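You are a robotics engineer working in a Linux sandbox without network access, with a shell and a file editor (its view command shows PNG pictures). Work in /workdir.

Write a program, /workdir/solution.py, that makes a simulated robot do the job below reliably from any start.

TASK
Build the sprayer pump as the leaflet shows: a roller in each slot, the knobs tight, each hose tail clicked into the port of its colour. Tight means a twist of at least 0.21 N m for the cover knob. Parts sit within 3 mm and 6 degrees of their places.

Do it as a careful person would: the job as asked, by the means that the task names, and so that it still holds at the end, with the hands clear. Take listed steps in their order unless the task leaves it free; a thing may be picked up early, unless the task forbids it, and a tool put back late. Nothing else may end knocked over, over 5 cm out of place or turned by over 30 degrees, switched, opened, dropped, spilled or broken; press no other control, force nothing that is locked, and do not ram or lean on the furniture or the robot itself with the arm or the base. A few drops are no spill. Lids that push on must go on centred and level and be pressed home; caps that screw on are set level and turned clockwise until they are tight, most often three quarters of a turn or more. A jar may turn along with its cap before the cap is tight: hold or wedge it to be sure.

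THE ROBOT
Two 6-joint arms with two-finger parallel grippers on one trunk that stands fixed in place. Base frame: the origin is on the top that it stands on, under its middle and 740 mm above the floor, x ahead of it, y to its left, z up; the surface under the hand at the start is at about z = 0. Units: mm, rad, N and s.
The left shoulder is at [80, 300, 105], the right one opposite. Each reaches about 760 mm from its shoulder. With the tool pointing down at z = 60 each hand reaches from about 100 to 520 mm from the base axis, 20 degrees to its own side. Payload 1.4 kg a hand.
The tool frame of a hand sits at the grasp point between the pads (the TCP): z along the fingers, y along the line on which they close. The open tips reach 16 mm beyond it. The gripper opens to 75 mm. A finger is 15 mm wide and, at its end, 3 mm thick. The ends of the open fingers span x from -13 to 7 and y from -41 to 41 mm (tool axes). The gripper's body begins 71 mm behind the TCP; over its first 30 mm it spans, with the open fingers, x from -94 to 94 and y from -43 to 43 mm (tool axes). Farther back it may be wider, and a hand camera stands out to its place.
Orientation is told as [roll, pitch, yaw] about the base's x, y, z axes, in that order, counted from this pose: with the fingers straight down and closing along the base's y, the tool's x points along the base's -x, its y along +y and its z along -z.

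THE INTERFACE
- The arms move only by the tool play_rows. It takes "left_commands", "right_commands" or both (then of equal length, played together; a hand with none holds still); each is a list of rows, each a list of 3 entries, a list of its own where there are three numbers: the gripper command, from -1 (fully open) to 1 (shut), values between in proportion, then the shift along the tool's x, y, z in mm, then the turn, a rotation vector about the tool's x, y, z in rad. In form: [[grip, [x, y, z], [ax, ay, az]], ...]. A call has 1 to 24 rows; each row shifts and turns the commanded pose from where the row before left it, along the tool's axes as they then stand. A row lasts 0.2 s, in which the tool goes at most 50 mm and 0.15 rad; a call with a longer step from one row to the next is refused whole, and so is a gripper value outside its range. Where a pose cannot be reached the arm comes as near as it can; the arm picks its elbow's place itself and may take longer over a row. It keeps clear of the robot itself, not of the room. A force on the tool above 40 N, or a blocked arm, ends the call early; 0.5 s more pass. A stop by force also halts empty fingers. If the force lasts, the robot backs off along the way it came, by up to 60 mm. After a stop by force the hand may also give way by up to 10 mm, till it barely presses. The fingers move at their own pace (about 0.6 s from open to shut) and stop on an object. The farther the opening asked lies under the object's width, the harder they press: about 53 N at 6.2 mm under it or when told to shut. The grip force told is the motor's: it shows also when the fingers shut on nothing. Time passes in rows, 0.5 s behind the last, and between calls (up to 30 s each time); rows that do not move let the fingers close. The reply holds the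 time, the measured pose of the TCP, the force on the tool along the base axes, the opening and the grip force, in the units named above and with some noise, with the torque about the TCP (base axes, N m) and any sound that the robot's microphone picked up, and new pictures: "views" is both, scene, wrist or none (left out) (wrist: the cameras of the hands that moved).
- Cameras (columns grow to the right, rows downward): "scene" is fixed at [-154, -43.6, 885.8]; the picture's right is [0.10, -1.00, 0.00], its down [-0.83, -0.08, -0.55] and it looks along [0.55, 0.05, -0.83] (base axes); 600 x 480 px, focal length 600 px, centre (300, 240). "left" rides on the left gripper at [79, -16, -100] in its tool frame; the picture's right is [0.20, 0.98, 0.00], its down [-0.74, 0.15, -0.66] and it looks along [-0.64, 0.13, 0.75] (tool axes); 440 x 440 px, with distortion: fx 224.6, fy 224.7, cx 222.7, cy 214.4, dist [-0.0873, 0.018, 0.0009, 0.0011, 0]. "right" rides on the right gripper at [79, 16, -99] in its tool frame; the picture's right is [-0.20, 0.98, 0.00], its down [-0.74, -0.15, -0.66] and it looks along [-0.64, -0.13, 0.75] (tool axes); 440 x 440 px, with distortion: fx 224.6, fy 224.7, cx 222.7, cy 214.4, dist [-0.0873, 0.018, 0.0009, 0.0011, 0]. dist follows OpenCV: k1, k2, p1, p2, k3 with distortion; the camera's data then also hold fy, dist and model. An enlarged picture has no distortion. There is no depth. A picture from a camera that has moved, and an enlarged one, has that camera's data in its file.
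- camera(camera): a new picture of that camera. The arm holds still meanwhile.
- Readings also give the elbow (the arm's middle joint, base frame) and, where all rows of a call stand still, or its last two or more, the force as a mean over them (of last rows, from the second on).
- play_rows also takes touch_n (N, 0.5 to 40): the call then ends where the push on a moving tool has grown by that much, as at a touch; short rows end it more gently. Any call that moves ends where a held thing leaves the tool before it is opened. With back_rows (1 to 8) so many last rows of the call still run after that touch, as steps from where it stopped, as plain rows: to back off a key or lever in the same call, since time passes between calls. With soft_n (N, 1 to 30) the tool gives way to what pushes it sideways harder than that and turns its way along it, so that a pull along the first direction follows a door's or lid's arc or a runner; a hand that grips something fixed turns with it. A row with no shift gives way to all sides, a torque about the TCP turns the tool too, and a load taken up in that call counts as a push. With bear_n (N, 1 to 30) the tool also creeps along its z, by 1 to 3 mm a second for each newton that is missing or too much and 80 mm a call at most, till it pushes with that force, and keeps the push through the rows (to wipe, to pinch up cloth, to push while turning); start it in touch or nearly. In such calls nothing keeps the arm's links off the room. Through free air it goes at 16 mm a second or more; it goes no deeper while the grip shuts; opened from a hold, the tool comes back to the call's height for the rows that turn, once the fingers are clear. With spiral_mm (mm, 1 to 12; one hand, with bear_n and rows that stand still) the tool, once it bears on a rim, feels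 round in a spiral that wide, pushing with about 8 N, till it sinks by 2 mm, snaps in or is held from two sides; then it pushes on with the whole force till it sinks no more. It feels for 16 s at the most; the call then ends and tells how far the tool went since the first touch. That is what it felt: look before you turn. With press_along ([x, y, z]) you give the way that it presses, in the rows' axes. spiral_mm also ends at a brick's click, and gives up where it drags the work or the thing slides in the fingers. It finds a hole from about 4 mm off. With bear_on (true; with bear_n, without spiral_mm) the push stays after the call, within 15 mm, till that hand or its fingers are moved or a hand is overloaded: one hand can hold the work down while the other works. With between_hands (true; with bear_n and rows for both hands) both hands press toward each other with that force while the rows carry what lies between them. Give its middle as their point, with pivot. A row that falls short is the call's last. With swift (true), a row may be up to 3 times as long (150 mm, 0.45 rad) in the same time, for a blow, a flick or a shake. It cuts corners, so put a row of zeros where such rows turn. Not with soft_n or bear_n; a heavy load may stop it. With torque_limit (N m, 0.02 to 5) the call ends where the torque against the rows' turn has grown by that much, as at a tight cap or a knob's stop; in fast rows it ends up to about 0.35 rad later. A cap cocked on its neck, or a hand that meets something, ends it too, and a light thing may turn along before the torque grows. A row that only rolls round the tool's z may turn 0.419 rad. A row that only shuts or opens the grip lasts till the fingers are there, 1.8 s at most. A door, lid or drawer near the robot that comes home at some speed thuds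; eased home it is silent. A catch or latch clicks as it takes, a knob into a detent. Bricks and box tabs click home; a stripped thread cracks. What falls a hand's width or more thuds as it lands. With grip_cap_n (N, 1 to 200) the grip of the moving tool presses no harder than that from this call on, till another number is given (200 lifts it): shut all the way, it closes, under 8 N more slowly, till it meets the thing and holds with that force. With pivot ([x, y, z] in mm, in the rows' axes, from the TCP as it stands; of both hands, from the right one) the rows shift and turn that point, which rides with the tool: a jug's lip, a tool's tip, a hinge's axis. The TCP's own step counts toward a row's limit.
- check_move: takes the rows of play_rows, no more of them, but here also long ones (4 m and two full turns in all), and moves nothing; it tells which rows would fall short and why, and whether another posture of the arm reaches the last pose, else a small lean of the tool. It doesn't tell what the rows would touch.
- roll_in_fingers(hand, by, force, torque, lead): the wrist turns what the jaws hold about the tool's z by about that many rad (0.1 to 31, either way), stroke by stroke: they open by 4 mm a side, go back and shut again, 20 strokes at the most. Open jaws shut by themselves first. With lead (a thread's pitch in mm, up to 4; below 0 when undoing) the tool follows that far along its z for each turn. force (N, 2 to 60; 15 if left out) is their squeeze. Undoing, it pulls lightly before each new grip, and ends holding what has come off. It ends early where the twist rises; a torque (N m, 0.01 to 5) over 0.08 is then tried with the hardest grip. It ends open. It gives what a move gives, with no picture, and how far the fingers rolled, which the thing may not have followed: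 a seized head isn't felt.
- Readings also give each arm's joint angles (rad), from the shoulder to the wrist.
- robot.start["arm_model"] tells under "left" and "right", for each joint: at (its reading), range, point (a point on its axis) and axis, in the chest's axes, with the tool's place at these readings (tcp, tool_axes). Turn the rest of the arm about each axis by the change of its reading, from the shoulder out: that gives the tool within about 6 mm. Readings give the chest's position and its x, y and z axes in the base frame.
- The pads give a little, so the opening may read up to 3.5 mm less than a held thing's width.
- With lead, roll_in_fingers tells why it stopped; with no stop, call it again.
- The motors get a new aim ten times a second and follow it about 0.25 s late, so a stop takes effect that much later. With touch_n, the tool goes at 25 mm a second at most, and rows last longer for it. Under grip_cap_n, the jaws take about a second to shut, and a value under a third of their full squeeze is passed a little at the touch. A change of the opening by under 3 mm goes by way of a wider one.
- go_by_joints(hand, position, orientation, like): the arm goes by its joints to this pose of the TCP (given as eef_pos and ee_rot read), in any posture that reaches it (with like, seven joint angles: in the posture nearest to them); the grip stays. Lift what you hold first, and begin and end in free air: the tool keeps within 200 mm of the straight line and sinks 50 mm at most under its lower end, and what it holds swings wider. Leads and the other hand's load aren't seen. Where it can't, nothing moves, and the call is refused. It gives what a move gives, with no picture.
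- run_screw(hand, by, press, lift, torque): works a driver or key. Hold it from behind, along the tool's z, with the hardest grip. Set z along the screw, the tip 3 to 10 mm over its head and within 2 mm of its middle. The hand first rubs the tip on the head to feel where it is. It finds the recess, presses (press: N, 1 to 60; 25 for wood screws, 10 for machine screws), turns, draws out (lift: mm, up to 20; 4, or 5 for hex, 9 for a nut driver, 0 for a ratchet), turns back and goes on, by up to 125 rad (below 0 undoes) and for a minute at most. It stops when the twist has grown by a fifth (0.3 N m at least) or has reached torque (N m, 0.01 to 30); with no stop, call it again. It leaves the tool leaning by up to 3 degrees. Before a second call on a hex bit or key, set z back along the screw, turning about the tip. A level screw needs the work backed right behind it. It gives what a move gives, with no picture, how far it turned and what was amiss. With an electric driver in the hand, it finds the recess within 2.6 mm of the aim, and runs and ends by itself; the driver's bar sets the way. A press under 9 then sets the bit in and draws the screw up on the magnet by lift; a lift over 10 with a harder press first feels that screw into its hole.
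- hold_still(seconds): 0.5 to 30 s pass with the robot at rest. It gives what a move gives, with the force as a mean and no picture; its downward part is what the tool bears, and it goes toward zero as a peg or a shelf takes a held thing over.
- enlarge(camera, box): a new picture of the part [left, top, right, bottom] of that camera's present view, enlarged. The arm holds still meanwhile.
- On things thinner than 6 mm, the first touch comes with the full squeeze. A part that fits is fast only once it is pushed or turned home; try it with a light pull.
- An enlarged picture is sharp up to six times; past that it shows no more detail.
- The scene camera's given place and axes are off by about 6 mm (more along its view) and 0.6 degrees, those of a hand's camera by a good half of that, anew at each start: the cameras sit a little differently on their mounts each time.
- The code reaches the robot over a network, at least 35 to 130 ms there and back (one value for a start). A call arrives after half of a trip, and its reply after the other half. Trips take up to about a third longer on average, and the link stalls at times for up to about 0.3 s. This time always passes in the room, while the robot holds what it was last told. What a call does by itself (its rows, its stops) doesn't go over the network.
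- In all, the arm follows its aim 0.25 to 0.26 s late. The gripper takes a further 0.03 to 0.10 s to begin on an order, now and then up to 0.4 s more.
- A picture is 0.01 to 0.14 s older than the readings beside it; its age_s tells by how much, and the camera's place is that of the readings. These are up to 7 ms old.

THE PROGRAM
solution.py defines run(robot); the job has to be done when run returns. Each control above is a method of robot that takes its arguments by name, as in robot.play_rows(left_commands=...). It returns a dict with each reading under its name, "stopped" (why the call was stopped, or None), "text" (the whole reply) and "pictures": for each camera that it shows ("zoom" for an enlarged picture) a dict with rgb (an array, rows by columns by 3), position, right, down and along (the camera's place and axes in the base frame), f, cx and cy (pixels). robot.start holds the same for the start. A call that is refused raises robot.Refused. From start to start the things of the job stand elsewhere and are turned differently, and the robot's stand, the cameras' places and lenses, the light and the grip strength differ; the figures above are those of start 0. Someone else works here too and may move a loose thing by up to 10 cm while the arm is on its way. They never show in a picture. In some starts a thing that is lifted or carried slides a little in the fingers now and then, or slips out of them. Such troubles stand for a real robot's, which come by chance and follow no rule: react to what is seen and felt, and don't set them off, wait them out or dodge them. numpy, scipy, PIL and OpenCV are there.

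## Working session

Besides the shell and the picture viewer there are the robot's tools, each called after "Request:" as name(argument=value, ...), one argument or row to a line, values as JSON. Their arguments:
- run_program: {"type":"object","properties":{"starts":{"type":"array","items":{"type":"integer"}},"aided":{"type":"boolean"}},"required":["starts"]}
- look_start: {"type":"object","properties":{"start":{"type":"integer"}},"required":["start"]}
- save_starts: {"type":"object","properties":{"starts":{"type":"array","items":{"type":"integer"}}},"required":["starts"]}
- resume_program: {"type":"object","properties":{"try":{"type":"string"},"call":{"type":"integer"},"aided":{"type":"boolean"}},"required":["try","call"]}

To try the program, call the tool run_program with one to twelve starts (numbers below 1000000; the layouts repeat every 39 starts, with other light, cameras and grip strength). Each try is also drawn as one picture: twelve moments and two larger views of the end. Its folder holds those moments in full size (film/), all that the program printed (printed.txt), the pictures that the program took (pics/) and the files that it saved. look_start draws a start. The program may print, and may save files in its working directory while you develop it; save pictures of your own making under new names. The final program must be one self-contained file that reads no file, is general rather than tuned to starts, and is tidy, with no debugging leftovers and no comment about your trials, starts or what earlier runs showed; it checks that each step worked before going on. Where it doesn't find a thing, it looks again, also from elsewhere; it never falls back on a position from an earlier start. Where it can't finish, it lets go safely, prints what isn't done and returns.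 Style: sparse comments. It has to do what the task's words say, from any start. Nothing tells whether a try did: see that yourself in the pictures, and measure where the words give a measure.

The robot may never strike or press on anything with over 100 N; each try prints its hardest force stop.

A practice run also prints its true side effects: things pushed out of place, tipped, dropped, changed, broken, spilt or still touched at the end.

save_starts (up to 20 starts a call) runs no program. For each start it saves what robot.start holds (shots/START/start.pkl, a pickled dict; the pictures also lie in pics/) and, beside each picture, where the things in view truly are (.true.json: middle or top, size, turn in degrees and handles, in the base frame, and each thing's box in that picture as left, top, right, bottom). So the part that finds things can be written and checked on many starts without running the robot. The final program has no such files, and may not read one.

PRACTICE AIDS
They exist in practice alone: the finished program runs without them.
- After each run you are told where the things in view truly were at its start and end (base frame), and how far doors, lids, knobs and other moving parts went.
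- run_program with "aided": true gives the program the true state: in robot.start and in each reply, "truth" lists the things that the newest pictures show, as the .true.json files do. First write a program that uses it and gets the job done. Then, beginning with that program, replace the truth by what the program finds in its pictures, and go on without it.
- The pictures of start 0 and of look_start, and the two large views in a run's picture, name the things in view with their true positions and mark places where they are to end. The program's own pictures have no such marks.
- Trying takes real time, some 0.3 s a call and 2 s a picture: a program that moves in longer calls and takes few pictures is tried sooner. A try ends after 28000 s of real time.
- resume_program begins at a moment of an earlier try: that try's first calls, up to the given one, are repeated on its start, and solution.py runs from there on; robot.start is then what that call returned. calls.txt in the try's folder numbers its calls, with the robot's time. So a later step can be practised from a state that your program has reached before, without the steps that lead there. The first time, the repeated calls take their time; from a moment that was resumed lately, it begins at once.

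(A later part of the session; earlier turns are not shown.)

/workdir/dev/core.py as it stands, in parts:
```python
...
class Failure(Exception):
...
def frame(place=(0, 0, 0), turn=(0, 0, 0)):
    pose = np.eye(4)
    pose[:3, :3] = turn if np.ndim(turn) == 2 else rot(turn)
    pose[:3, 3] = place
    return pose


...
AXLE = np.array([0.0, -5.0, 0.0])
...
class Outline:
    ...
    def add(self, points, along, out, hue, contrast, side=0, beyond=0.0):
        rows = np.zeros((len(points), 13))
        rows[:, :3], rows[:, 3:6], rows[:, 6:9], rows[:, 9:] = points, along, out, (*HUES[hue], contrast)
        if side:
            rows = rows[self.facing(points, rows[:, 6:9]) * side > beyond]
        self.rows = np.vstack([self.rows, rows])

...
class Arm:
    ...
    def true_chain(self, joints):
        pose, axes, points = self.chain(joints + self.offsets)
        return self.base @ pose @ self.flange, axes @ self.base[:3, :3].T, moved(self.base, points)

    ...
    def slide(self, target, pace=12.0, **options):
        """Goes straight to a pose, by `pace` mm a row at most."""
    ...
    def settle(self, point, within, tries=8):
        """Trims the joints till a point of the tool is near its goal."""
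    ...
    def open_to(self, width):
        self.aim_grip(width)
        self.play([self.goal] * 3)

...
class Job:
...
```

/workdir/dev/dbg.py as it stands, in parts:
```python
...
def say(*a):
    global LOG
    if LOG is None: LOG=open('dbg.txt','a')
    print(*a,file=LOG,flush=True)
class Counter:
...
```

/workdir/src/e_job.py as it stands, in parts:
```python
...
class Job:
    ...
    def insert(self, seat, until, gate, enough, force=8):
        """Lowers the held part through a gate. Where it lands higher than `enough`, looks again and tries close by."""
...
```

```bash
cd /workdir && cat > dev/inject.py <<'EOF'
"""dev only: faults of my own making, to exercise the recovery paths"""
import os, dbg, core
from dbg import *
START=int(os.getcwd().split('start')[-1]) if 'start' in os.getcwd() else -1
PLAN={}
STEP=[None]; DONE=set()
_at=core.Job.attempt
def at(s,name,step): STEP[0]=name; return _at(s,name,step)
core.Job.attempt=at
def due(kind):
    for k in PLAN.get(START,[]):
        if k[0]==STEP[0] and k[1]==kind and k not in DONE: return k
_lower=core.Job.lower
def lower(s,seat,until,gate=-9,force=8):
    k=due('drop') or due('fail')
    if k and until<k[2]:
        DONE.add(k); h=_lower(s,seat,k[2],gate,force); say('INJECT',k,h)
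        if k[1]=='drop': s.arm.open_to(s.held.part.width+6)
        raise Failure('injected '+k[1])
    return _lower(s,seat,until,gate,force)
core.Job.lower=lower
_rel=core.Job.release
def rel(s,seat):
    k=due('stray')
    if k:
        DONE.add(k); out=(seat[:3,3]-AXLE)*(1,1,0); out/=norm(out); say('INJECT',k)
        s.arm.slide(frame(out*k[2])@s.arm.true_chain(s.arm.goal)[0],pace=3); s.arm.settle(s.foot,1)
    return _rel(s,seat)
core.Job.release=rel
_rg=core.Job.regrip; N=[0]
def rg(s,*a):
    k=due('regrip'); r=_rg(s,*a)
    if k:
        N[0]+=1
        if N[0]>=k[2]: DONE.add(k); N[0]=0; say('INJECT',k); raise Failure('injected')
    return r
core.Job.regrip=rg
EOF
cat > solution.py <<'EOF'
import sys; sys.path.insert(0,'/workdir/dev')
from dbg import *
import inject
inject.PLAN.update({
 4:[('roller 5','stray',7),('roller 4','stray',4)],
 6:[('roller 3','drop',24),('knob 2','regrip',3)],
 7:[('bearing','drop',12),('green hose tail','drop',9),('roller 6','stray',8)],
 8:[('rotor','drop',8),('cover','drop',10)],
 9:[('roller 2','fail',22),('cover','fail',12),('knob 1','drop',11),('red hose tail','fail',8)],
 10:[('rotor','fail',8),('bearing','fail',12),('knob 3','fail',11),('roller 3','stray',4)],
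})
def run(robot):
    core.run(Counter(robot))
EOF
```

```text
(no output)
```

Request:
run_program(
  starts=[13,1,15,3,4,6,7,8,9,10,11,0],
  aided=true,
)

```text
start 13: the program ran to its end; ended at 339 s after 296 calls; force stops 0; side effects: none; picture: runs/028_start13/film.png
truly, at the start (base frame, mm): rotor middle [537.0, 134.0, 60.0], turned -135.0 degrees; roller middle [527.0, 258.0, 30.0], turned -135.0 degrees; roller middle [491.0, 223.0, 30.0], turned -135.0 degrees; roller middle [456.0, 187.0, 30.0], turned -135.0 degrees; roller middle [490.0, 295.0, 30.0], turned -135.0 degrees; roller middle [455.0, 260.0, 30.0], turned -135.0 degrees; roller middle [419.0, 224.0, 30.0], turned -135.0 degrees; pump cover middle [261.0, -140.0, 39.0], turned -135.0 degrees; bearing middle [329.0, 166.0, 24.0], turned -135.0 degrees; cover knob middle [202.0, -4.0, 26.0], turned -135.0 degrees; cover knob middle [158.0, -47.0, 26.0], turned -135.0 degrees; cover knob middle [114.0, -91.0, 26.0], turned -135.0 degrees; green hose tail middle [279.0, 117.0, 43.0], turned -135.0 degrees; red hose tail middle [237.0, 74.0, 43.0], turned -135.0 degrees; lid middle [315.0, -428.0, 173.0], turned -135.0 degrees; spray can middle [315.0, -428.0, 89.0], turned -135.0 degrees
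truly, at the end (base frame, mm): rotor middle [361.0, 50.0, 70.0], turned -135.0 degrees; roller middle [527.0, 258.0, 30.0], turned -135.0 degrees; roller middle [492.0, 223.0, 30.0], turned -135.0 degrees; roller middle [456.0, 187.0, 30.0], turned -135.0 degrees; roller middle [490.0, 295.0, 30.0], turned -135.0 degrees; roller middle [368.0, 243.0, 22.0], turned -88.0 degrees; roller middle [339.0, 56.0, 50.0], turned -141.0 degrees; pump cover middle [261.0, -140.0, 39.0], turned -135.0 degrees; bearing middle [329.0, 166.0, 24.0], turned -135.0 degrees; cover knob middle [202.0, -4.0, 26.0], turned -135.0 degrees; cover knob middle [158.0, -47.0, 26.0], turned -135.0 degrees; cover knob middle [114.0, -91.0, 26.0], turned -135.0 degrees; green hose tail middle [279.0, 117.0, 43.0], turned -135.0 degrees; red hose tail middle [237.0, 74.0, 43.0], turned -135.0 degrees; lid middle [315.0, -428.0, 173.0], turned -135.0 degrees; spray can middle [315.0, -428.0, 89.0], turned -135.0 degrees
roller 2: it has slid in the fingers
roller 2: it has slid in the fingers
roller 2: it is no longer where it was
roller 2: it is no longer where it was
roller 2: it is no longer where it was
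roller 2: it is no longer where it was
Stopped: gave up on the roller 2
Not done: roller 2, roller 3, roller 4, roller 5, roller 6, seating of the rollers, cover, bearing, knob 1, knob 2, knob 3, green hose tail, red hose tail

start 1: the program ran to its end; ended at 1394 s after 999 calls; force stops 0; side effects: none; picture: runs/028_start1/film.png
truly, at the start (base frame, mm): rotor middle [537.0, 134.0, 60.0], turned -135.0 degrees; roller middle [527.0, 258.0, 30.0], turned -135.0 degrees; roller middle [491.0, 223.0, 30.0], turned -135.0 degrees; roller middle [456.0, 187.0, 30.0], turned -135.0 degrees; roller middle [490.0, 295.0, 30.0], turned -135.0 degrees; roller middle [455.0, 260.0, 30.0], turned -135.0 degrees; roller middle [419.0, 224.0, 30.0], turned -135.0 degrees; pump cover middle [261.0, -140.0, 39.0], turned -135.0 degrees; bearing middle [329.0, 166.0, 24.0], turned -135.0 degrees; cover knob middle [202.0, -4.0, 26.0], turned -135.0 degrees; cover knob middle [158.0, -47.0, 26.0], turned -135.0 degrees; cover knob middle [114.0, -91.0, 26.0], turned -135.0 degrees; green hose tail middle [279.0, 117.0, 43.0], turned -135.0 degrees; lid middle [315.0, -428.0, 173.0], turned -135.0 degrees; spray can middle [315.0, -428.0, 89.0], turned -135.0 degrees; ear defenders middle [159.0, -499.0, 41.0], turned -155.0 degrees
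truly, at the end (base frame, mm): rotor middle [361.0, 51.0, 70.0], turned -134.0 degrees; roller middle [384.0, 45.0, 50.0], turned -148.0 degrees; roller middle [344.0, 34.0, 50.0], turned 124.0 degrees; roller middle [378.0, 69.0, 50.0], turned -99.0 degrees; roller middle [354.0, 74.0, 50.0], turned -63.0 degrees; roller middle [337.0, 57.0, 50.0], turned 77.0 degrees; pump cover middle [370.0, 41.0, 79.0], turned -135.0 degrees; bearing middle [360.0, 51.0, 86.0], turned -150.0 degrees; cover knob middle [403.0, 8.0, 88.0], turned -86.0 degrees; cover knob middle [379.0, 100.0, 88.0], turned -33.0 degrees; cover knob middle [311.0, 33.0, 88.0], turned -30.0 degrees; green hose tail middle [425.0, 108.0, 69.0], turned -135.0 degrees; red hose tail middle [303.0, -14.0, 69.0], turned -136.0 degrees; lid middle [315.0, -428.0, 173.0], turned -135.0 degrees; spray can middle [315.0, -428.0, 89.0], turned -135.0 degrees; ear defenders middle [159.0, -499.0, 41.0], turned -155.0 degrees
The pump is built.

start 15: the program ran to its end; ended at 1338 s after 1003 calls; force stops 0; side effects: none; picture: runs/028_start15/film.png
truly, at the start (base frame, mm): rotor middle [537.0, 134.0, 60.0], turned -135.0 degrees; roller middle [527.0, 258.0, 30.0], turned -135.0 degrees; roller middle [491.0, 223.0, 30.0], turned -135.0 degrees; roller middle [456.0, 187.0, 30.0], turned -135.0 degrees; roller middle [490.0, 295.0, 30.0], turned -135.0 degrees; roller middle [455.0, 260.0, 30.0], turned -135.0 degrees; roller middle [419.0, 224.0, 30.0], turned -135.0 degrees; pump cover middle [261.0, -140.0, 39.0], turned -135.0 degrees; bearing middle [329.0, 166.0, 24.0], turned -135.0 degrees; cover knob middle [202.0, -4.0, 26.0], turned -135.0 degrees;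 cover knob middle [158.0, -47.0, 26.0], turned -135.0 degrees; cover knob middle [114.0, -91.0, 26.0], turned -135.0 degrees; green hose tail middle [279.0, 117.0, 43.0], turned -135.0 degrees; red hose tail middle [237.0, 74.0, 43.0], turned -135.0 degrees; lid middle [315.0, -428.0, 173.0], turned -135.0 degrees; spray can middle [315.0, -428.0, 89.0], turned -135.0 degrees
truly, at the end (base frame, mm): rotor middle [361.0, 50.0, 70.0], turned -135.0 degrees; roller middle [386.0, 43.0, 50.0], turned -140.0 degrees; roller middle [345.0, 33.0, 50.0], turned 121.0 degrees; roller middle [378.0, 66.0, 50.0], turned -121.0 degrees; roller middle [355.0, 72.0, 50.0], turned -61.0 degrees; roller middle [338.0, 56.0, 50.0], turned 76.0 degrees; pump cover middle [371.0, 40.0, 79.0], turned -135.0 degrees; bearing middle [362.0, 50.0, 86.0], turned -171.0 degrees; cover knob middle [404.0, 7.0, 88.0], turned -71.0 degrees; cover knob middle [379.0, 99.0, 88.0], turned -25.0 degrees; cover knob middle [312.0, 32.0, 88.0], turned -34.0 degrees; green hose tail middle [426.0, 107.0, 69.0], turned -135.0 degrees; red hose tail middle [304.0, -14.0, 69.0], turned -135.0 degrees; lid middle [315.0, -428.0, 173.0], turned -135.0 degrees; spray can middle [315.0, -428.0, 89.0], turned -135.0 degrees; ear defenders middle [159.0, -499.0, 41.0], turned -155.0 degrees
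bearing: it slipped out of the fingers
The pump is built.

start 3: the program ran to its end; ended at 711 s after 585 calls; force stops 0; side effects: none; picture: runs/028_start3/film.png
truly, at the start (base frame, mm): rotor middle [537.0, 134.0, 60.0], turned -135.0 degrees; roller middle [527.0, 258.0, 30.0], turned -135.0 degrees; roller middle [491.0, 223.0, 30.0], turned -135.0 degrees; roller middle [456.0, 187.0, 30.0], turned -135.0 degrees; roller middle [490.0, 295.0, 30.0], turned -135.0 degrees; roller middle [455.0, 260.0, 30.0], turned -135.0 degrees; roller middle [419.0, 224.0, 30.0], turned -135.0 degrees; pump cover middle [261.0, -140.0, 39.0], turned -135.0 degrees; bearing middle [329.0, 166.0, 24.0], turned -135.0 degrees; cover knob middle [202.0, -4.0, 26.0], turned -135.0 degrees; cover knob middle [158.0, -47.0, 26.0], turned -135.0 degrees; cover knob middle [114.0, -91.0, 26.0], turned -135.0 degrees; green hose tail middle [279.0, 117.0, 43.0], turned -135.0 degrees; red hose tail middle [237.0, 74.0, 43.0], turned -135.0 degrees; lid middle [315.0, -428.0, 173.0], turned -135.0 degrees; spray can middle [315.0, -428.0, 89.0], turned -135.0 degrees
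truly, at the end (base frame, mm): rotor middle [361.0, 50.0, 70.0], turned -117.0 degrees; roller middle [391.0, 52.0, 50.0], turned -120.0 degrees; roller middle [382.0, 21.0, 50.0], turned -173.0 degrees; roller middle [347.0, 22.0, 50.0], turned 130.0 degrees; roller middle [373.0, 74.0, 50.0], turned -120.0 degrees; roller middle [347.0, 71.0, 50.0], turned -13.0 degrees; roller middle [334.0, 48.0, 50.0], turned 135.0 degrees; pump cover middle [261.0, -140.0, 39.0], turned -135.0 degrees; bearing middle [329.0, 166.0, 24.0], turned -135.0 degrees; cover knob middle [202.0, -3.0, 26.0], turned -135.0 degrees; cover knob middle [158.0, -47.0, 26.0], turned -135.0 degrees; cover knob middle [114.0, -91.0, 26.0], turned -135.0 degrees; green hose tail middle [279.0, 117.0, 43.0], turned -135.0 degrees; red hose tail middle [237.0, 74.0, 43.0], turned -135.0 degrees; lid middle [315.0, -428.0, 173.0], turned -135.0 degrees; spray can middle [315.0, -428.0, 89.0], turned -135.0 degrees
seating of the rollers: one is not home in its slot
seating of the rollers: one is not home in its slot
seating of the rollers: one is not home in its slot
seating of the rollers: one is not home in its slot
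seating of the rollers: one is not home in its slot
seating of the rollers: one is not home in its slot
Stopped: gave up on the seating of the rollers
Not done: seating of the rollers, cover, bearing, knob 1, knob 2, knob 3, green hose tail, red hose tail

start 4: the program ran to its end; ended at 773 s after 600 calls; force stops 0; side effects: none; picture: runs/028_start4/film.png
truly, at the start (base frame, mm): rotor middle [537.0, 134.0, 60.0], turned -135.0 degrees; roller middle [527.0, 258.0, 30.0], turned -135.0 degrees; roller middle [491.0, 223.0, 30.0], turned -135.0 degrees; roller middle [456.0, 187.0, 30.0], turned -135.0 degrees; roller middle [490.0, 295.0, 30.0], turned -135.0 degrees; roller middle [455.0, 260.0, 30.0], turned -135.0 degrees; roller middle [419.0, 224.0, 30.0], turned -135.0 degrees; pump cover middle [261.0, -140.0, 39.0], turned -135.0 degrees; bearing middle [329.0, 166.0, 24.0], turned -135.0 degrees; cover knob middle [202.0, -4.0, 26.0], turned -135.0 degrees; cover knob middle [158.0, -47.0, 26.0], turned -135.0 degrees; cover knob middle [114.0, -91.0, 26.0], turned -135.0 degrees; green hose tail middle [279.0, 117.0, 43.0], turned -135.0 degrees; red hose tail middle [237.0, 74.0, 43.0], turned -135.0 degrees; lid middle [315.0, -428.0, 173.0], turned -135.0 degrees; spray can middle [315.0, -428.0, 89.0], turned -135.0 degrees
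truly, at the end (base frame, mm): rotor middle [360.0, 50.0, 70.0], turned -94.0 degrees; roller middle [386.0, 63.0, 50.0], turned -128.0 degrees; roller middle [391.0, 31.0, 50.0], turned -101.0 degrees; roller middle [359.0, 16.0, 50.0], turned 151.0 degrees; roller middle [362.0, 76.0, 50.0], turned -71.0 degrees; roller middle [339.0, 63.0, 50.0], turned 29.0 degrees; roller middle [336.0, 37.0, 50.0], turned 150.0 degrees; pump cover middle [261.0, -140.0, 39.0], turned -135.0 degrees; bearing middle [329.0, 166.0, 24.0], turned -135.0 degrees; cover knob middle [202.0, -3.0, 26.0], turned -135.0 degrees; cover knob middle [158.0, -47.0, 26.0], turned -135.0 degrees; cover knob middle [114.0, -91.0, 26.0], turned -135.0 degrees; green hose tail middle [279.0, 117.0, 43.0], turned -135.0 degrees; red hose tail middle [237.0, 74.0, 43.0], turned -135.0 degrees; lid middle [315.0, -428.0, 173.0], turned -135.0 degrees; spray can middle [315.0, -428.0, 89.0], turned -135.0 degrees
seating of the rollers: one is not home in its slot
seating of the rollers: one is not home in its slot
seating of the rollers: one is not home in its slot
seating of the rollers: one is not home in its slot
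seating of the rollers: one is not home in its slot
seating of the rollers: one is not home in its slot
Stopped: gave up on the seating of the rollers
Not done: seating of the rollers, cover, bearing, knob 1, knob 2, knob 3, green hose tail, red hose tail

start 6: the program ran to its end; ended at 1421 s after 1018 calls; force stops 0; side effects: none; picture: runs/028_start6/film.png
truly, at the start (base frame, mm): rotor middle [537.0, 134.0, 60.0], turned -135.0 degrees; roller middle [527.0, 258.0, 30.0], turned -135.0 degrees; roller middle [491.0, 223.0, 30.0], turned -135.0 degrees; roller middle [456.0, 187.0, 30.0], turned -135.0 degrees; roller middle [490.0, 295.0, 30.0], turned -135.0 degrees; roller middle [455.0, 260.0, 30.0], turned -135.0 degrees; roller middle [419.0, 224.0, 30.0], turned -135.0 degrees; pump cover middle [261.0, -140.0, 39.0], turned -135.0 degrees; bearing middle [329.0, 166.0, 24.0], turned -135.0 degrees; cover knob middle [202.0, -4.0, 26.0], turned -135.0 degrees; cover knob middle [158.0, -47.0, 26.0], turned -135.0 degrees; cover knob middle [114.0, -91.0, 26.0], turned -135.0 degrees; green hose tail middle [279.0, 117.0, 43.0], turned -135.0 degrees; red hose tail middle [237.0, 74.0, 43.0], turned -135.0 degrees; lid middle [315.0, -428.0, 173.0], turned -135.0 degrees; spray can middle [315.0, -428.0, 89.0], turned -135.0 degrees
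truly, at the end (base frame, mm): rotor middle [361.0, 51.0, 70.0], turned -134.0 degrees; roller middle [384.0, 44.0, 50.0], turned -143.0 degrees; roller middle [345.0, 33.0, 50.0], turned 151.0 degrees; roller middle [377.0, 67.0, 50.0], turned -128.0 degrees; roller middle [355.0, 73.0, 50.0], turned -60.0 degrees; roller middle [339.0, 56.0, 50.0], turned 83.0 degrees; pump cover middle [371.0, 41.0, 79.0], turned -135.0 degrees; bearing middle [361.0, 50.0, 86.0], turned -150.0 degrees; cover knob middle [403.0, 8.0, 88.0], turned -66.0 degrees; cover knob middle [379.0, 100.0, 88.0], turned -25.0 degrees; cover knob middle [311.0, 33.0, 88.0], turned -33.0 degrees; green hose tail middle [425.0, 108.0, 69.0], turned -135.0 degrees; red hose tail middle [304.0, -14.0, 69.0], turned -136.0 degrees; lid middle [315.0, -428.0, 173.0], turned -135.0 degrees; spray can middle [315.0, -428.0, 89.0], turned -135.0 degrees; pump body middle [370.0, 41.0, 49.0], turned -135.0 degrees
roller 3: injected drop
knob 2: injected
red hose tail: it has slid in the fingers
The pump is built.

start 7: the program ran to its end; ended at 754 s after 610 calls; force stops 0; side effects: none; picture: runs/028_start7/film.png
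truly, at the start (base frame, mm): rotor middle [537.0, 134.0, 60.0], turned -135.0 degrees; roller middle [527.0, 258.0, 30.0], turned -135.0 degrees; roller middle [491.0, 223.0, 30.0], turned -135.0 degrees; roller middle [456.0, 187.0, 30.0], turned -135.0 degrees; roller middle [490.0, 295.0, 30.0], turned -135.0 degrees; roller middle [455.0, 260.0, 30.0], turned -135.0 degrees; roller middle [419.0, 224.0, 30.0], turned -135.0 degrees; pump cover middle [261.0, -140.0, 39.0], turned -135.0 degrees; bearing middle [329.0, 166.0, 24.0], turned -135.0 degrees; cover knob middle [202.0, -4.0, 26.0], turned -135.0 degrees; cover knob middle [158.0, -47.0, 26.0], turned -135.0 degrees; cover knob middle [114.0, -91.0, 26.0], turned -135.0 degrees; green hose tail middle [279.0, 117.0, 43.0], turned -135.0 degrees; red hose tail middle [237.0, 74.0, 43.0], turned -135.0 degrees; lid middle [315.0, -428.0, 173.0], turned -135.0 degrees; spray can middle [315.0, -428.0, 89.0], turned -135.0 degrees
truly, at the end (base frame, mm): rotor middle [361.0, 49.0, 70.0], turned -133.0 degrees; roller middle [390.0, 43.0, 50.0], turned -141.0 degrees; roller middle [372.0, 17.0, 50.0], turned -144.0 degrees; roller middle [341.0, 27.0, 50.0], turned 154.0 degrees; roller middle [379.0, 70.0, 50.0], turned -130.0 degrees; roller middle [353.0, 74.0, 50.0], turned -5.0 degrees; roller middle [335.0, 55.0, 50.0], turned 117.0 degrees; pump cover middle [261.0, -140.0, 39.0], turned -135.0 degrees; bearing middle [329.0, 166.0, 24.0], turned -135.0 degrees; cover knob middle [202.0, -3.0, 26.0], turned -135.0 degrees; cover knob middle [158.0, -47.0, 26.0], turned -135.0 degrees; cover knob middle [114.0, -91.0, 26.0], turned -135.0 degrees; green hose tail middle [279.0, 117.0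, 43.0], turned -135.0 degrees; red hose tail middle [237.0, 74.0, 43.0], turned -135.0 degrees; lid middle [315.0, -428.0, 173.0], turned -135.0 degrees; spray can middle [315.0, -428.0, 89.0], turned -135.0 degrees
seating of the rollers: one is not home in its slot
seating of the rollers: one is not home in its slot
seating of the rollers: one is not home in its slot
seating of the rollers: one is not home in its slot
seating of the rollers: one is not home in its slot
seating of the rollers: one is not home in its slot
Stopped: gave up on the seating of the rollers
Not done: seating of the rollers, cover, bearing, knob 1, knob 2, knob 3, green hose tail, red hose tail

start 8: the program ran to its end; ended at 765 s after 620 calls; force stops 0; side effects: none; picture: runs/028_start8/film.png
truly, at the start (base frame, mm): rotor middle [537.0, 134.0, 60.0], turned -135.0 degrees; roller middle [527.0, 258.0, 30.0], turned -135.0 degrees; roller middle [491.0, 223.0, 30.0], turned -135.0 degrees; roller middle [456.0, 187.0, 30.0], turned -135.0 degrees; roller middle [490.0, 295.0, 30.0], turned -135.0 degrees; roller middle [455.0, 260.0, 30.0], turned -135.0 degrees; roller middle [419.0, 224.0, 30.0], turned -135.0 degrees; pump cover middle [261.0, -140.0, 39.0], turned -135.0 degrees; bearing middle [329.0, 166.0, 24.0], turned -135.0 degrees; cover knob middle [202.0, -4.0, 26.0], turned -135.0 degrees; cover knob middle [158.0, -47.0, 26.0], turned -135.0 degrees; cover knob middle [114.0, -91.0, 26.0], turned -135.0 degrees; green hose tail middle [279.0, 117.0, 43.0], turned -135.0 degrees; red hose tail middle [237.0, 74.0, 43.0], turned -135.0 degrees; lid middle [315.0, -428.0, 173.0], turned -135.0 degrees; spray can middle [315.0, -428.0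, 89.0], turned -135.0 degrees
truly, at the end (base frame, mm): rotor middle [361.0, 50.0, 70.0], turned -133.0 degrees; roller middle [390.0, 44.0, 50.0], turned -112.0 degrees; roller middle [373.0, 17.0, 50.0], turned -158.0 degrees; roller middle [341.0, 28.0, 50.0], turned -162.0 degrees; roller middle [379.0, 70.0, 50.0], turned -109.0 degrees; roller middle [353.0, 74.0, 50.0], turned -45.0 degrees; roller middle [335.0, 55.0, 50.0], turned 115.0 degrees; pump cover middle [261.0, -140.0, 39.0], turned -135.0 degrees; bearing middle [329.0, 166.0, 24.0], turned -135.0 degrees; cover knob middle [202.0, -3.0, 26.0], turned -135.0 degrees; cover knob middle [158.0, -47.0, 26.0], turned -135.0 degrees; cover knob middle [114.0, -91.0, 26.0], turned -135.0 degrees; green hose tail middle [279.0, 117.0, 43.0], turned -135.0 degrees; red hose tail middle [237.0, 74.0, 43.0], turned -135.0 degrees; lid middle [315.0, -428.0, 173.0], turned -135.0 degrees; spray can middle [315.0, -428.0, 89.0], turned -135.0 degrees
rotor: injected drop
seating of the rollers: one is not home in its slot
seating of the rollers: one is not home in its slot
seating of the rollers: one is not home in its slot
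seating of the rollers: one is not home in its slot
seating of the rollers: one is not home in its slot
seating of the rollers: one is not home in its slot
Stopped: gave up on the seating of the rollers
Not done: seating of the rollers, cover, bearing, knob 1, knob 2, knob 3, green hose tail, red hose tail

start 9: the program ran to its end; ended at 1583 s after 1170 calls; force stops 0; side effects: none; picture: runs/028_start9/film.png
truly, at the start (base frame, mm): rotor middle [537.0, 134.0, 60.0], turned -135.0 degrees; roller middle [527.0, 258.0, 30.0], turned -135.0 degrees; roller middle [491.0, 223.0, 30.0], turned -135.0 degrees; roller middle [456.0, 187.0, 30.0], turned -135.0 degrees; roller middle [490.0, 295.0, 30.0], turned -135.0 degrees; roller middle [455.0, 260.0, 30.0], turned -135.0 degrees; roller middle [419.0, 224.0, 30.0], turned -135.0 degrees; pump cover middle [261.0, -140.0, 39.0], turned -135.0 degrees; bearing middle [329.0, 166.0, 24.0], turned -135.0 degrees; cover knob middle [202.0, -4.0, 26.0], turned -135.0 degrees; cover knob middle [158.0, -47.0, 26.0], turned -135.0 degrees; cover knob middle [114.0, -91.0, 26.0], turned -135.0 degrees; green hose tail middle [279.0, 117.0, 43.0], turned -135.0 degrees; red hose tail middle [237.0, 74.0, 43.0], turned -135.0 degrees; lid middle [315.0, -428.0, 173.0], turned -135.0 degrees; spray can middle [315.0, -428.0, 89.0], turned -135.0 degrees
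truly, at the end (base frame, mm): rotor middle [361.0, 50.0, 70.0], turned -136.0 degrees; roller middle [384.0, 44.0, 50.0], turned -143.0 degrees; roller middle [344.0, 32.0, 50.0], turned 135.0 degrees; roller middle [378.0, 66.0, 50.0], turned -107.0 degrees; roller middle [355.0, 72.0, 50.0], turned -69.0 degrees; roller middle [338.0, 56.0, 50.0], turned 83.0 degrees; pump cover middle [370.0, 40.0, 79.0], turned -135.0 degrees; bearing middle [361.0, 50.0, 86.0], turned -145.0 degrees; cover knob middle [403.0, 7.0, 88.0], turned -73.0 degrees; cover knob middle [378.0, 99.0, 88.0], turned -29.0 degrees; cover knob middle [311.0, 32.0, 88.0], turned -31.0 degrees; green hose tail middle [425.0, 107.0, 69.0], turned -135.0 degrees; red hose tail middle [303.0, -15.0, 69.0], turned -135.0 degrees; lid middle [315.0, -428.0, 173.0], turned -135.0 degrees; spray can middle [315.0, -428.0, 89.0], turned -135.0 degrees; ear defenders middle [159.0, -499.0, 41.0], turned -155.0 degrees
roller 2: injected fail
cover: it slipped out of the fingers
cover: injected fail
knob 1: injected drop
red hose tail: injected fail
The pump is built.

start 10: the program ran to its end; ended at 873 s after 736 calls; force stops 0; side effects: none; picture: runs/028_start10/film.png
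truly, at the start (base frame, mm): rotor middle [537.0, 134.0, 60.0], turned -135.0 degrees; roller middle [527.0, 258.0, 30.0], turned -135.0 degrees; roller middle [491.0, 223.0, 30.0], turned -135.0 degrees; roller middle [456.0, 187.0, 30.0], turned -135.0 degrees; roller middle [490.0, 295.0, 30.0], turned -135.0 degrees; roller middle [455.0, 260.0, 30.0], turned -135.0 degrees; roller middle [419.0, 224.0, 30.0], turned -135.0 degrees; pump cover middle [261.0, -140.0, 39.0], turned -135.0 degrees; bearing middle [329.0, 166.0, 24.0], turned -135.0 degrees; cover knob middle [202.0, -4.0, 26.0], turned -135.0 degrees; cover knob middle [158.0, -47.0, 26.0], turned -135.0 degrees; cover knob middle [114.0, -91.0, 26.0], turned -135.0 degrees; green hose tail middle [279.0, 117.0, 43.0], turned -135.0 degrees; red hose tail middle [237.0, 74.0, 43.0], turned -135.0 degrees; lid middle [315.0, -428.0, 173.0], turned -135.0 degrees; spray can middle [315.0, -428.0, 89.0], turned -135.0 degrees
truly, at the end (base frame, mm): rotor middle [361.0, 50.0, 70.0], turned -133.0 degrees; roller middle [390.0, 43.0, 50.0], turned -122.0 degrees; roller middle [373.0, 17.0, 50.0], turned -122.0 degrees; roller middle [341.0, 27.0, 50.0], turned 146.0 degrees; roller middle [379.0, 70.0, 50.0], turned -152.0 degrees; roller middle [353.0, 74.0, 50.0], turned -8.0 degrees; roller middle [336.0, 55.0, 50.0], turned 93.0 degrees; pump cover middle [261.0, -140.0, 39.0], turned -135.0 degrees; bearing middle [329.0, 166.0, 24.0], turned -135.0 degrees; cover knob middle [202.0, -4.0, 26.0], turned -135.0 degrees; cover knob middle [158.0, -47.0, 26.0], turned -135.0 degrees; cover knob middle [114.0, -91.0, 26.0], turned -135.0 degrees; green hose tail middle [279.0, 117.0,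 43.0], turned -135.0 degrees; red hose tail middle [237.0, 74.0, 43.0], turned -135.0 degrees; lid middle [315.0, -428.0, 173.0], turned -135.0 degrees; spray can middle [315.0, -428.0, 89.0], turned -135.0 degrees
rotor: injected fail
roller 3: it is no longer where it was
roller 3: it is no longer where it was
seating of the rollers: one is not home in its slot
seating of the rollers: one is not home in its slot
seating of the rollers: one is not home in its slot
seating of the rollers: one is not home in its slot
seating of the rollers: one is not home in its slot
seating of the rollers: one is not home in its slot
Stopped: gave up on the seating of the rollers
Not done: seating of the rollers, cover, bearing, knob 1, knob 2, knob 3, green hose tail, red hose tail

start 11: the program ran to its end; ended at 1421 s after 1028 calls; force stops 0; side effects: none; picture: runs/028_start11/film.png
truly, at the start (base frame, mm): rotor middle [537.0, 134.0, 60.0], turned -135.0 degrees; roller middle [527.0, 258.0, 30.0], turned -135.0 degrees; roller middle [491.0, 223.0, 30.0], turned -135.0 degrees; roller middle [456.0, 187.0, 30.0], turned -135.0 degrees; roller middle [490.0, 295.0, 30.0], turned -135.0 degrees; roller middle [455.0, 260.0, 30.0], turned -135.0 degrees; roller middle [419.0, 224.0, 30.0], turned -135.0 degrees; pump cover middle [261.0, -140.0, 39.0], turned -135.0 degrees; bearing middle [329.0, 166.0, 24.0], turned -135.0 degrees; cover knob middle [202.0, -4.0, 26.0], turned -135.0 degrees; cover knob middle [158.0, -47.0, 26.0], turned -135.0 degrees; cover knob middle [114.0, -91.0, 26.0], turned -135.0 degrees; green hose tail middle [279.0, 117.0, 43.0], turned -135.0 degrees; red hose tail middle [237.0, 74.0, 43.0], turned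 -135.0 degrees; lid middle [315.0, -428.0, 173.0], turned -135.0 degrees; spray can middle [315.0, -428.0, 89.0], turned -135.0 degrees
truly, at the end (base frame, mm): rotor middle [361.0, 51.0, 70.0], turned -133.0 degrees; roller middle [390.0, 44.0, 50.0], turned 154.0 degrees; roller middle [372.0, 17.0, 50.0], turned 103.0 degrees; roller middle [340.0, 28.0, 50.0], turned 63.0 degrees; roller middle [379.0, 70.0, 50.0], turned 168.0 degrees; roller middle [353.0, 75.0, 50.0], turned -124.0 degrees; roller middle [336.0, 56.0, 50.0], turned 29.0 degrees; pump cover middle [371.0, 41.0, 79.0], turned -135.0 degrees; bearing middle [361.0, 50.0, 86.0], turned -141.0 degrees; cover knob middle [403.0, 8.0, 88.0], turned -72.0 degrees; cover knob middle [379.0, 100.0, 88.0], turned -25.0 degrees; cover knob middle [311.0, 33.0, 88.0], turned -25.0 degrees; green hose tail middle [426.0, 107.0, 69.0], turned -135.0 degrees; red hose tail middle [303.0, -14.0, 69.0], turned -135.0 degrees; lid middle [315.0, -428.0, 173.0], turned -135.0 degrees; spray can middle [315.0, -428.0, 89.0], turned -135.0 degrees
bearing: it slipped out of the fingers
knob 3: it is no longer where it was
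The pump is built.

start 0: the program ran to its end; ended at 1388 s after 1039 calls; force stops 0; side effects: none; picture: runs/028_start0/film.png
truly, at the start (base frame, mm): rotor middle [537.0, 134.0, 60.0], turned -135.0 degrees; roller middle [527.0, 258.0, 30.0], turned -135.0 degrees; roller middle [491.0, 223.0, 30.0], turned -135.0 degrees; roller middle [456.0, 187.0, 30.0], turned -135.0 degrees; roller middle [490.0, 295.0, 30.0], turned -135.0 degrees; roller middle [455.0, 260.0, 30.0], turned -135.0 degrees; roller middle [419.0, 224.0, 30.0], turned -135.0 degrees; pump cover middle [261.0, -140.0, 39.0], turned -135.0 degrees; bearing middle [329.0, 166.0, 24.0], turned -135.0 degrees; cover knob middle [202.0, -4.0, 26.0], turned -135.0 degrees; cover knob middle [158.0, -47.0, 26.0], turned -135.0 degrees; cover knob middle [114.0, -91.0, 26.0], turned -135.0 degrees; green hose tail middle [279.0, 117.0, 43.0], turned -135.0 degrees; red hose tail middle [237.0, 74.0, 43.0], turned -135.0 degrees; lid middle [315.0, -428.0, 173.0], turned -135.0 degrees; spray can middle [315.0, -428.0, 89.0], turned -135.0 degrees
truly, at the end (base frame, mm): rotor middle [361.0, 50.0, 70.0], turned -134.0 degrees; roller middle [389.0, 44.0, 50.0], turned 146.0 degrees; roller middle [372.0, 17.0, 50.0], turned 112.0 degrees; roller middle [340.0, 28.0, 50.0], turned 64.0 degrees; roller middle [379.0, 70.0, 50.0], turned 173.0 degrees; roller middle [353.0, 75.0, 50.0], turned -114.0 degrees; roller middle [335.0, 56.0, 50.0], turned 27.0 degrees; pump cover middle [370.0, 40.0, 79.0], turned -136.0 degrees; bearing middle [361.0, 50.0, 86.0], turned -147.0 degrees; cover knob middle [403.0, 8.0, 88.0], turned -72.0 degrees; cover knob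 middle [379.0, 100.0, 88.0], turned -43.0 degrees; cover knob middle [311.0, 33.0, 88.0], turned -31.0 degrees; green hose tail middle [425.0, 107.0, 69.0], turned -135.0 degrees; red hose tail middle [303.0, -14.0, 69.0], turned -135.0 degrees; lid middle [315.0, -428.0, 173.0], turned -135.0 degrees; spray can middle [315.0, -428.0, 89.0], turned -135.0 degrees
The pump is built.
```

```bash
cd /workdir; grep -A75 "^TURN 6" runs/028_start0/dbg.txt | cut -c1-200 | head -80; grep "SEAT roller" runs/028_start{0,11,3,8}/dbg.txt | head -40
```

```text
TURN 6.283185307179586
   T rotor [ 0.  -4.7 70. ] yaw -1.0 tilt 0 [24.0, 116.0]
   T roller [-12.   17.2  50. ] yaw -7.0 tilt 0 [34.0, 65.0]
   T roller [12.7 16.5 50. ] yaw 314.0 tilt 0 [34.0, 65.0]
   T roller [23.3 -5.4 50. ] yaw 257.0 tilt 0 [34.0, 65.0]
   T roller [-24.   -4.7  50. ] yaw 20.0 tilt 0 [34.0, 65.0]
   T roller [-12.7 -26.   50. ] yaw 69.0 tilt 0 [34.0, 65.0]
   T roller [ 12.  -26.7  50. ] yaw 219.0 tilt 0 [34.0, 65.0]
PLAN rotor (-0.48 -5.20 116.50 yaw 59.5 lean 0.00 0.00) -> (-0.48 -5.20 116.50 yaw 150.0 lean 0.00 0.00) tilt 0.06 angle 3.14 cpu 0.4
 382  412.9 n18 tip    1.3   0.4 133.7 lag   1.7   3.9   1.5 |   0.6  -0.4   0.7 F  -0.1  -4.2  -1.6 Tz 0.04 s0 1.0 w 32.7 0.0  
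 383  413.6 n1  tip    0.4  -2.3 131.0 lag   0.8   1.4  -1.2 |   0.0  -0.3   0.3 F  -0.5   5.8   3.6 Tz 0.05 s0 0.2 w 32.7 0.0  
 384  415.0 n4  tip    0.7  -7.9  88.3 lag   1.0  -2.7   1.2 |  -0.5  -0.2   0.2 F   0.4  -0.3   1.8 Tz 0.07 s0 1.0 w 32.7 0.1  
  fit v97 seated_rotor (0.04 -4.29 116.78 yaw 59.6 lean 0.14 -0.24) d [0.52 0.49 -0.28 | 0.06 0.02 0.17] share 0.53 n 49
 386  418.0 n12 tip    4.6  -8.6  84.1 lag   4.8  -3.3  -2.9 |  -1.1  -0.6  -2.9 F  -0.8   8.5   1.6 Tz -0.04 s0 -1.0 w 32.7 0.0  
 387  419.0 n1  tip    0.9  -5.3  86.3 lag   1.2  -0.1  -0.8 |  -0.5  -0.1   0.4 F  -0.2   7.4   0.8 Tz -0.07 s0 -1.0 w 32.7 0.0  
 388  419.7 n1  tip    0.1  -5.5  86.7 lag   0.4  -0.3  -0.4 |  -0.5   0.1   0.6 F   0.8  -3.7  -2.7 Tz -0.09 s0 -1.0 w 32.7 0.0  
 389  421.1 n3  tip   -0.2  -5.1  86.9 lag   0.2   0.1  -0.1 |  -0.3   0.1   0.7 F  -1.3   7.0   2.5 Tz -0.05 s0 -1.0 w 15.2 53.2  
 390  426.6 n24 tip   -3.5  -6.3  87.0 lag  -3.1  -1.3  -0.0 |   0.1   0.2   3.2 F   0.4   8.5   1.3 Tz 0.09 s0 1.0 w 15.2 53.0  
 391  428.4 n3  tip   -2.8  -6.4  86.6 lag  -2.5  -1.4  -0.5 |   0.0   0.0   2.8 F   0.9   1.1   0.6 Tz -0.02 s0 1.0 w 32.3 0.1  
 392  431.4 n12 tip   -2.2  -2.9  89.5 lag  -1.9   2.0   2.4 |   0.8   0.1  -0.5 F   1.4 -10.1  -3.8 Tz -0.09 s0 -1.0 w 32.3 0.1  
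  fit v98 seated_rotor (-0.29 -5.18 116.78 yaw -117.4 lean 0.17 -0.17) d [0.41 -0.33 -0.27 | -0.06 -0.10 3.01] share 0.67 n 68
 394  434.4 n12 tip   -2.0  -3.4  86.8 lag  -1.7   1.5  -0.3 |   0.3  -0.1  -0.8 F  -1.6   9.0   1.5 Tz -0.06 s0 -1.0 w 32.3 0.0  
 395  435.2 n1  tip   -1.1  -4.5  87.5 lag  -0.8   0.5   0.4 |   0.3  -0.1   0.7 F  -1.7   8.8   1.1 Tz -0.08 s0 -0.6 w 32.3 0.1  
 396  436.5 n3  tip   -2.1  -4.9  87.4 lag  -1.7   0.2   0.3 |   0.1   0.2   0.9 F  -1.1   5.6  -0.7 Tz -0.07 s0 1.0 w 15.3 53.1  
 397  442.0 n24 tip   -1.2  -5.9  87.6 lag  -0.9  -1.0   0.6 |   0.1  -0.1   3.3 F   1.2   9.1   3.6 Tz 0.17 s0 1.0 w 15.3 52.9  
 398  443.8 n3  tip   -0.7  -5.6  87.4 lag  -0.5  -0.6   0.3 |   0.1  -0.3   2.8 F   0.8  -3.4  -1.1 Tz -0.07 s0 1.0 w 32.6 0.0  
 399  446.9 n12 tip   -0.1  -4.1  90.1 lag   0.2   0.8   3.0 |   0.8  -0.0  -0.0 F   1.9  -9.2  -3.0 Tz -0.06 s0 -1.0 w 32.6 0.2  
  fit v99 seated_rotor (-0.17 -5.07 116.82 yaw 63.0 lean 0.16 -0.19) d [-0.25 0.29 -0.24 | 0.06 0.08 0.43] share 0.65 n 62
 401  447.8 n1  tip   -0.4  -4.0  90.0 lag  -0.2   0.9   3.0 |   0.8  -0.1   0.1 F   1.2  -7.1  -2.6 Tz -0.09 s0 -1.0 w 32.6 0.1  
 402  448.5 n1  tip   -0.7  -6.3  87.8 lag  -0.3  -1.3   0.8 |   0.2   0.1   0.7 F   1.0   2.3   2.8 Tz -0.07 s0 -0.2 w 32.6 0.0  
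 403  449.3 n1  tip   -0.6  -6.0  87.3 lag  -0.2  -1.0   0.3 |   0.2   0.1   0.8 F   0.8  -8.5  -1.7 Tz -0.07 s0 0.2 w 32.6 0.2  
 404  450.6 n3  tip   -0.5  -4.9  86.9 lag  -0.2   0.2  -0.2 |   0.1   0.1   0.8 F   0.5  -9.2  -1.1 Tz -0.04 s0 0.2 w 15.5 52.9  
 405  451.4 n1  tip   -0.8  -4.7  86.9 lag  -0.4   0.3  -0.2 |   0.1   0.1   3.1 F   1.5 -10.8  -0.0 Tz 0.16 s0 1.0 w 15.5 52.9  
 406  453.6 n3  tip   -0.9  -4.7  87.1 lag  -0.5   0.3   0.0 |   0.1   0.0   3.1 F  -1.0   0.3  -0.4 Tz -0.01 s0 1.0 w 32.4 0.0  
 407  454.3 n1  tip   -1.1  -6.6  86.0 lag  -0.7  -1.5  -1.1 |  -0.3   0.1   1.6 F  -0.8   5.6   2.4 Tz 0.02 s0 1.0 w 32.4 0.2  
  fit v100 seated_rotor (-1.07 -4.89 117.06 yaw 61.5 lean 0.16 -0.26) d [-0.55 1.15 0.00 | 0.09 0.01 1.64] share 0.66 n 61
 409  456.0 n5  tip   -0.9  -4.5 122.1 lag   0.2   1.1  -3.8 |   0.0   0.0   0.4 F  -0.6   1.2  -2.8 Tz -0.07 s0 -0.2 w 32.4 0.1  
TURNED
   T rotor [-0.7 -5.4 70. ] yaw 1.0 tilt 0 [24.0, 116.0]
   T roller [-15.6  19.3  50. ] yaw 282.0 tilt 0 [34.0, 65.0]
   T roller [14.8 25.7 50. ] yaw 247.0 tilt 0 [34.0, 65.0]
   T roller [29.7 -4.7 50. ] yaw 199.0 tilt 0 [34.0, 65.0]
   T roller [-27.6  -6.9  50. ] yaw 308.0 tilt 0 [34.0, 65.0]
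   T roller [-12.  -28.1  50. ] yaw 21.0 tilt 0 [34.0, 65.0]
   T roller [ 13.4 -28.1  50. ] yaw 162.0 tilt 0 [34.0, 65.0]
   T pump body [ 0.  8. 49.] yaw 0.0 tilt 0 [14.0, 84.0]
  SEATV roller v101 merit 1.00 off [-0.   -1.62 -0.01]
  SEAT roller 1.63
  SEATT roller est seat (-12.44 -25.52 66.09 yaw -0.1 lean 0.07 -0.23) true [-12.  -28.1  50. ] 21.0 0 [34.0, 65.0]
STEP cover call 411 t 456 21:47:19
PLAN cover (205.57 45.18 51.00 yaw -0.0 lean 0.00 0.00) -> (0.00 -5.00 91.20 yaw 0.0 lean 0.00 0.00) tilt 0.24 swing 0.11 -0.35 room 13.7 cpu 3.5
 412  462.9 n14 tip  206.9  47.6  89.7 lag   1.0   1.9  -1.5 |   0.3  -0.3  -0.7 F  -3.9 -10.8  -4.5 Tz -0.06 s0 1.0 w 68.5 0.0  
  fit v102 cover (204.89 43.76 51.62 yaw -0.1 lean 0.04 -0.23) d [0.20 -0.54 0.62 | 0.23 0.04 -0.09] share 0.93 n 217
  fit v102 cover (204.92 43.89 51.56 yaw 5.6 lean -0.48 -0.06) d [-0.68 -0.35 0.56 | 0.01 -0.48 -0.10] share 0.66 n 153
  LOC cover share 0.93 n 217
 414  464.3 n3  tip  205.6  41.9  58.3 lag   0.7  -1.7  -1.3 |  -0.6   0.1  -0.6 F  -4.0  -8.2  -1.5 Tz -0.06 s0 1.0 w 68.5 0.1  
 415  465.0 n1  tip  206.4  44.0  59.7 lag   1.5   0.3   0.1 |  -0.2  -0.2  -0.4 F  -3.9 -10.9  -2.9 Tz -0.07 s0 -0.2 w 68.5 0.0  
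 416  465.8 n1  tip  206.3  44.3  59.8 lag   1.3   0.6   0.2 |  -0.1  -0.2  -0.4 F   1.1   2.3   1.6 Tz -0.09 s0 -1.0 w 68.5 0.1  
 417  466.7 n1  tip  204.5  42.0  56.0 lag  -0.4  -1.6  -3.6 |  -0.7   0.1  -0.3 F   3.4   7.6   1.0 Tz -0.05 s0 -1.0 w 68.5 0.0  
 418  467.5 n1  tip  204.7  45.4  59.1 lag  -0.2   1.6  -0.5 |   0.0  -0.2  -0.2 F   1.1   1.7  -1.3 Tz -0.06 s0 -1.0 w 68.5 0.1  
 419  468.2 n1  tip  204.3  44.2  58.7 lag  -0.7   0.5  -0.9 |  -0.2  -0.2  -0.2 F   5.2  12.5   2.7 Tz -0.02 s0 -1.0 w 68.5 0.0  
  fit v103 cover (205.15 43.68 52.85 yaw -0.0 lean -0.04 -0.42) d [-0.58 -0.92 1.23 | 0.42 -0.04 0.08] share 0.91 n 199
  fit v103 cover (205.21 43.74 52.87 yaw 5.9 lean -0.47 -0.19) d [-0.60 -0.82 1.25 | 0.14 -0.49 0.24] share 0.63 n 139
  LOC cover share 0.91 n 199
 421  469.3 n2  tip  204.5  42.2  41.6 lag  -0.6  -1.3  -0.2 |  -0.6   0.1  -0.3 F   3.3   8.8   1.8 Tz -0.05 s0 -0.6 w 68.5 0.0  
 422  470.0 n1  tip  206.0  46.7  44.5 lag   0.8   2.9   2.7 |   0.4  -0.3  -0.4 F  -3.4  -6.8  -3.5 Tz -0.08 s0 -0.6 w 68.5 0.1  
 423  470.8 n1  tip  204.5  43.2  39.9 lag  -0.7  -0.4  -1.9 |  -0.3  -0.1  -0.3 F   4.4  10.2   2.1 Tz -0.06 s0 0.2 w 68.5 0.1  
 424  471.5 n1  tip  204.8  44.8  40.6 lag  -0.5   1.1  -1.2 |   0.0  -0.2  -0.3 F  -1.2  -1.9  -3.3 Tz -0.08 s0 0.2 w 68.5 0.0  
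 425  472.3 n1  tip  204.8  43.6  41.6 lag  -0.4  -0.1  -0.2 |   0.0  -0.2  -0.3 F   5.0  11.4   1.5 Tz -0.09 s0 0.2 w 68.5 0.1  
  fit v104 cover (205.59 43.69 52.42 yaw -0.1 lean -0.01 -0.41) d [-0.39 0.01 -0.43 | 0.41 -0.01 -0.03] share 0.88 n 183
  fit v104 cover (205.71 43.94 52.22 yaw 6.9 lean -0.28 -0.49) d [-0.16 1.11 -0.63 | 0.45 -0.33 1.21] share 0.60 n 122
  LOC cover share 0.88 n 183
 427  473.8 n3  tip  204.3  44.6  42.5 lag  -0.9   0.9   0.6 |   0.1  -0.1  -0.2 F  -2.4  -5.7   0.9 Tz -0.09 s0 1.0 w 45.1 52.8  
 428  474.9 n3  foot 206.4  45.3  51.1 lag   0.6   1.3   1.6 |   0.7  -0.3   0.0 F  -4.5 -10.6  -5.4 Tz -0.02 s0 -1.0 w 45.1 52.8  
  fit v105 cover (205.14 45.83 76.91 yaw -0.0 lean -0.11 -1.10) d [-1.09 0.78 0.85 | 0.45 0.21 0.02] share 0.90 n 177
  hold (tool frame) top [-2.82 -0.05  5.8 ] foot [ 2.96  0.11 30.12] vs plan [0.13 0.29 -0.42 | 0.46 0.27 0.24] depth 10.6 True
runs/028_start0/dbg.txt:  SEAT roller 1.63
runs/028_start0/dbg.txt:  SEAT roller 2.44
runs/028_start0/dbg.txt:  SEAT roller 0.00
runs/028_start0/dbg.txt:  SEAT roller 1.82
runs/028_start0/dbg.txt:  SEAT roller 1.15
runs/028_start0/dbg.txt:  SEAT roller 0.81
runs/028_start0/dbg.txt:  SEAT roller 1.63
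runs/028_start11/dbg.txt:  SEAT roller 0.81
runs/028_start11/dbg.txt:  SEAT roller 2.44
runs/028_start11/dbg.txt:  SEAT roller 1.15
runs/028_start11/dbg.txt:  SEAT roller 1.63
runs/028_start11/dbg.txt:  SEAT roller 0.00
runs/028_start11/dbg.txt:  SEAT roller 0.00
runs/028_start11/dbg.txt:  SEAT roller 1.63
runs/028_start3/dbg.txt:  SEAT roller 1.82
runs/028_start3/dbg.txt:  SEAT roller 0.00
runs/028_start3/dbg.txt:  SEAT roller 2.57
runs/028_start3/dbg.txt:  SEAT roller 1.15
runs/028_start3/dbg.txt:  SEAT roller 0.81
runs/028_start3/dbg.txt:  SEAT roller 1.15
runs/028_start3/dbg.txt:  SEAT roller 5.69
runs/028_start3/dbg.txt:  SEAT roller 6.55
runs/028_start3/dbg.txt:  SEAT roller 5.69
runs/028_start3/dbg.txt:  SEAT roller 5.69
runs/028_start3/dbg.txt:  SEAT roller 8.64
runs/028_start3/dbg.txt:  SEAT roller 10.59
runs/028_start8/dbg.txt:  SEAT roller 1.82
runs/028_start8/dbg.txt:  SEAT roller 0.81
runs/028_start8/dbg.txt:  SEAT roller 1.62
runs/028_start8/dbg.txt:  SEAT roller 0.81
runs/028_start8/dbg.txt:  SEAT roller 1.15
runs/028_start8/dbg.txt:  SEAT roller 5.20
runs/028_start8/dbg.txt:  SEAT roller 6.35
runs/028_start8/dbg.txt:  SEAT roller 4.74
runs/028_start8/dbg.txt:  SEAT roller 5.86
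runs/028_start8/dbg.txt:  SEAT roller 5.86
runs/028_start8/dbg.txt:  SEAT roller 5.86
runs/028_start8/dbg.txt:  SEAT roller 5.20
```

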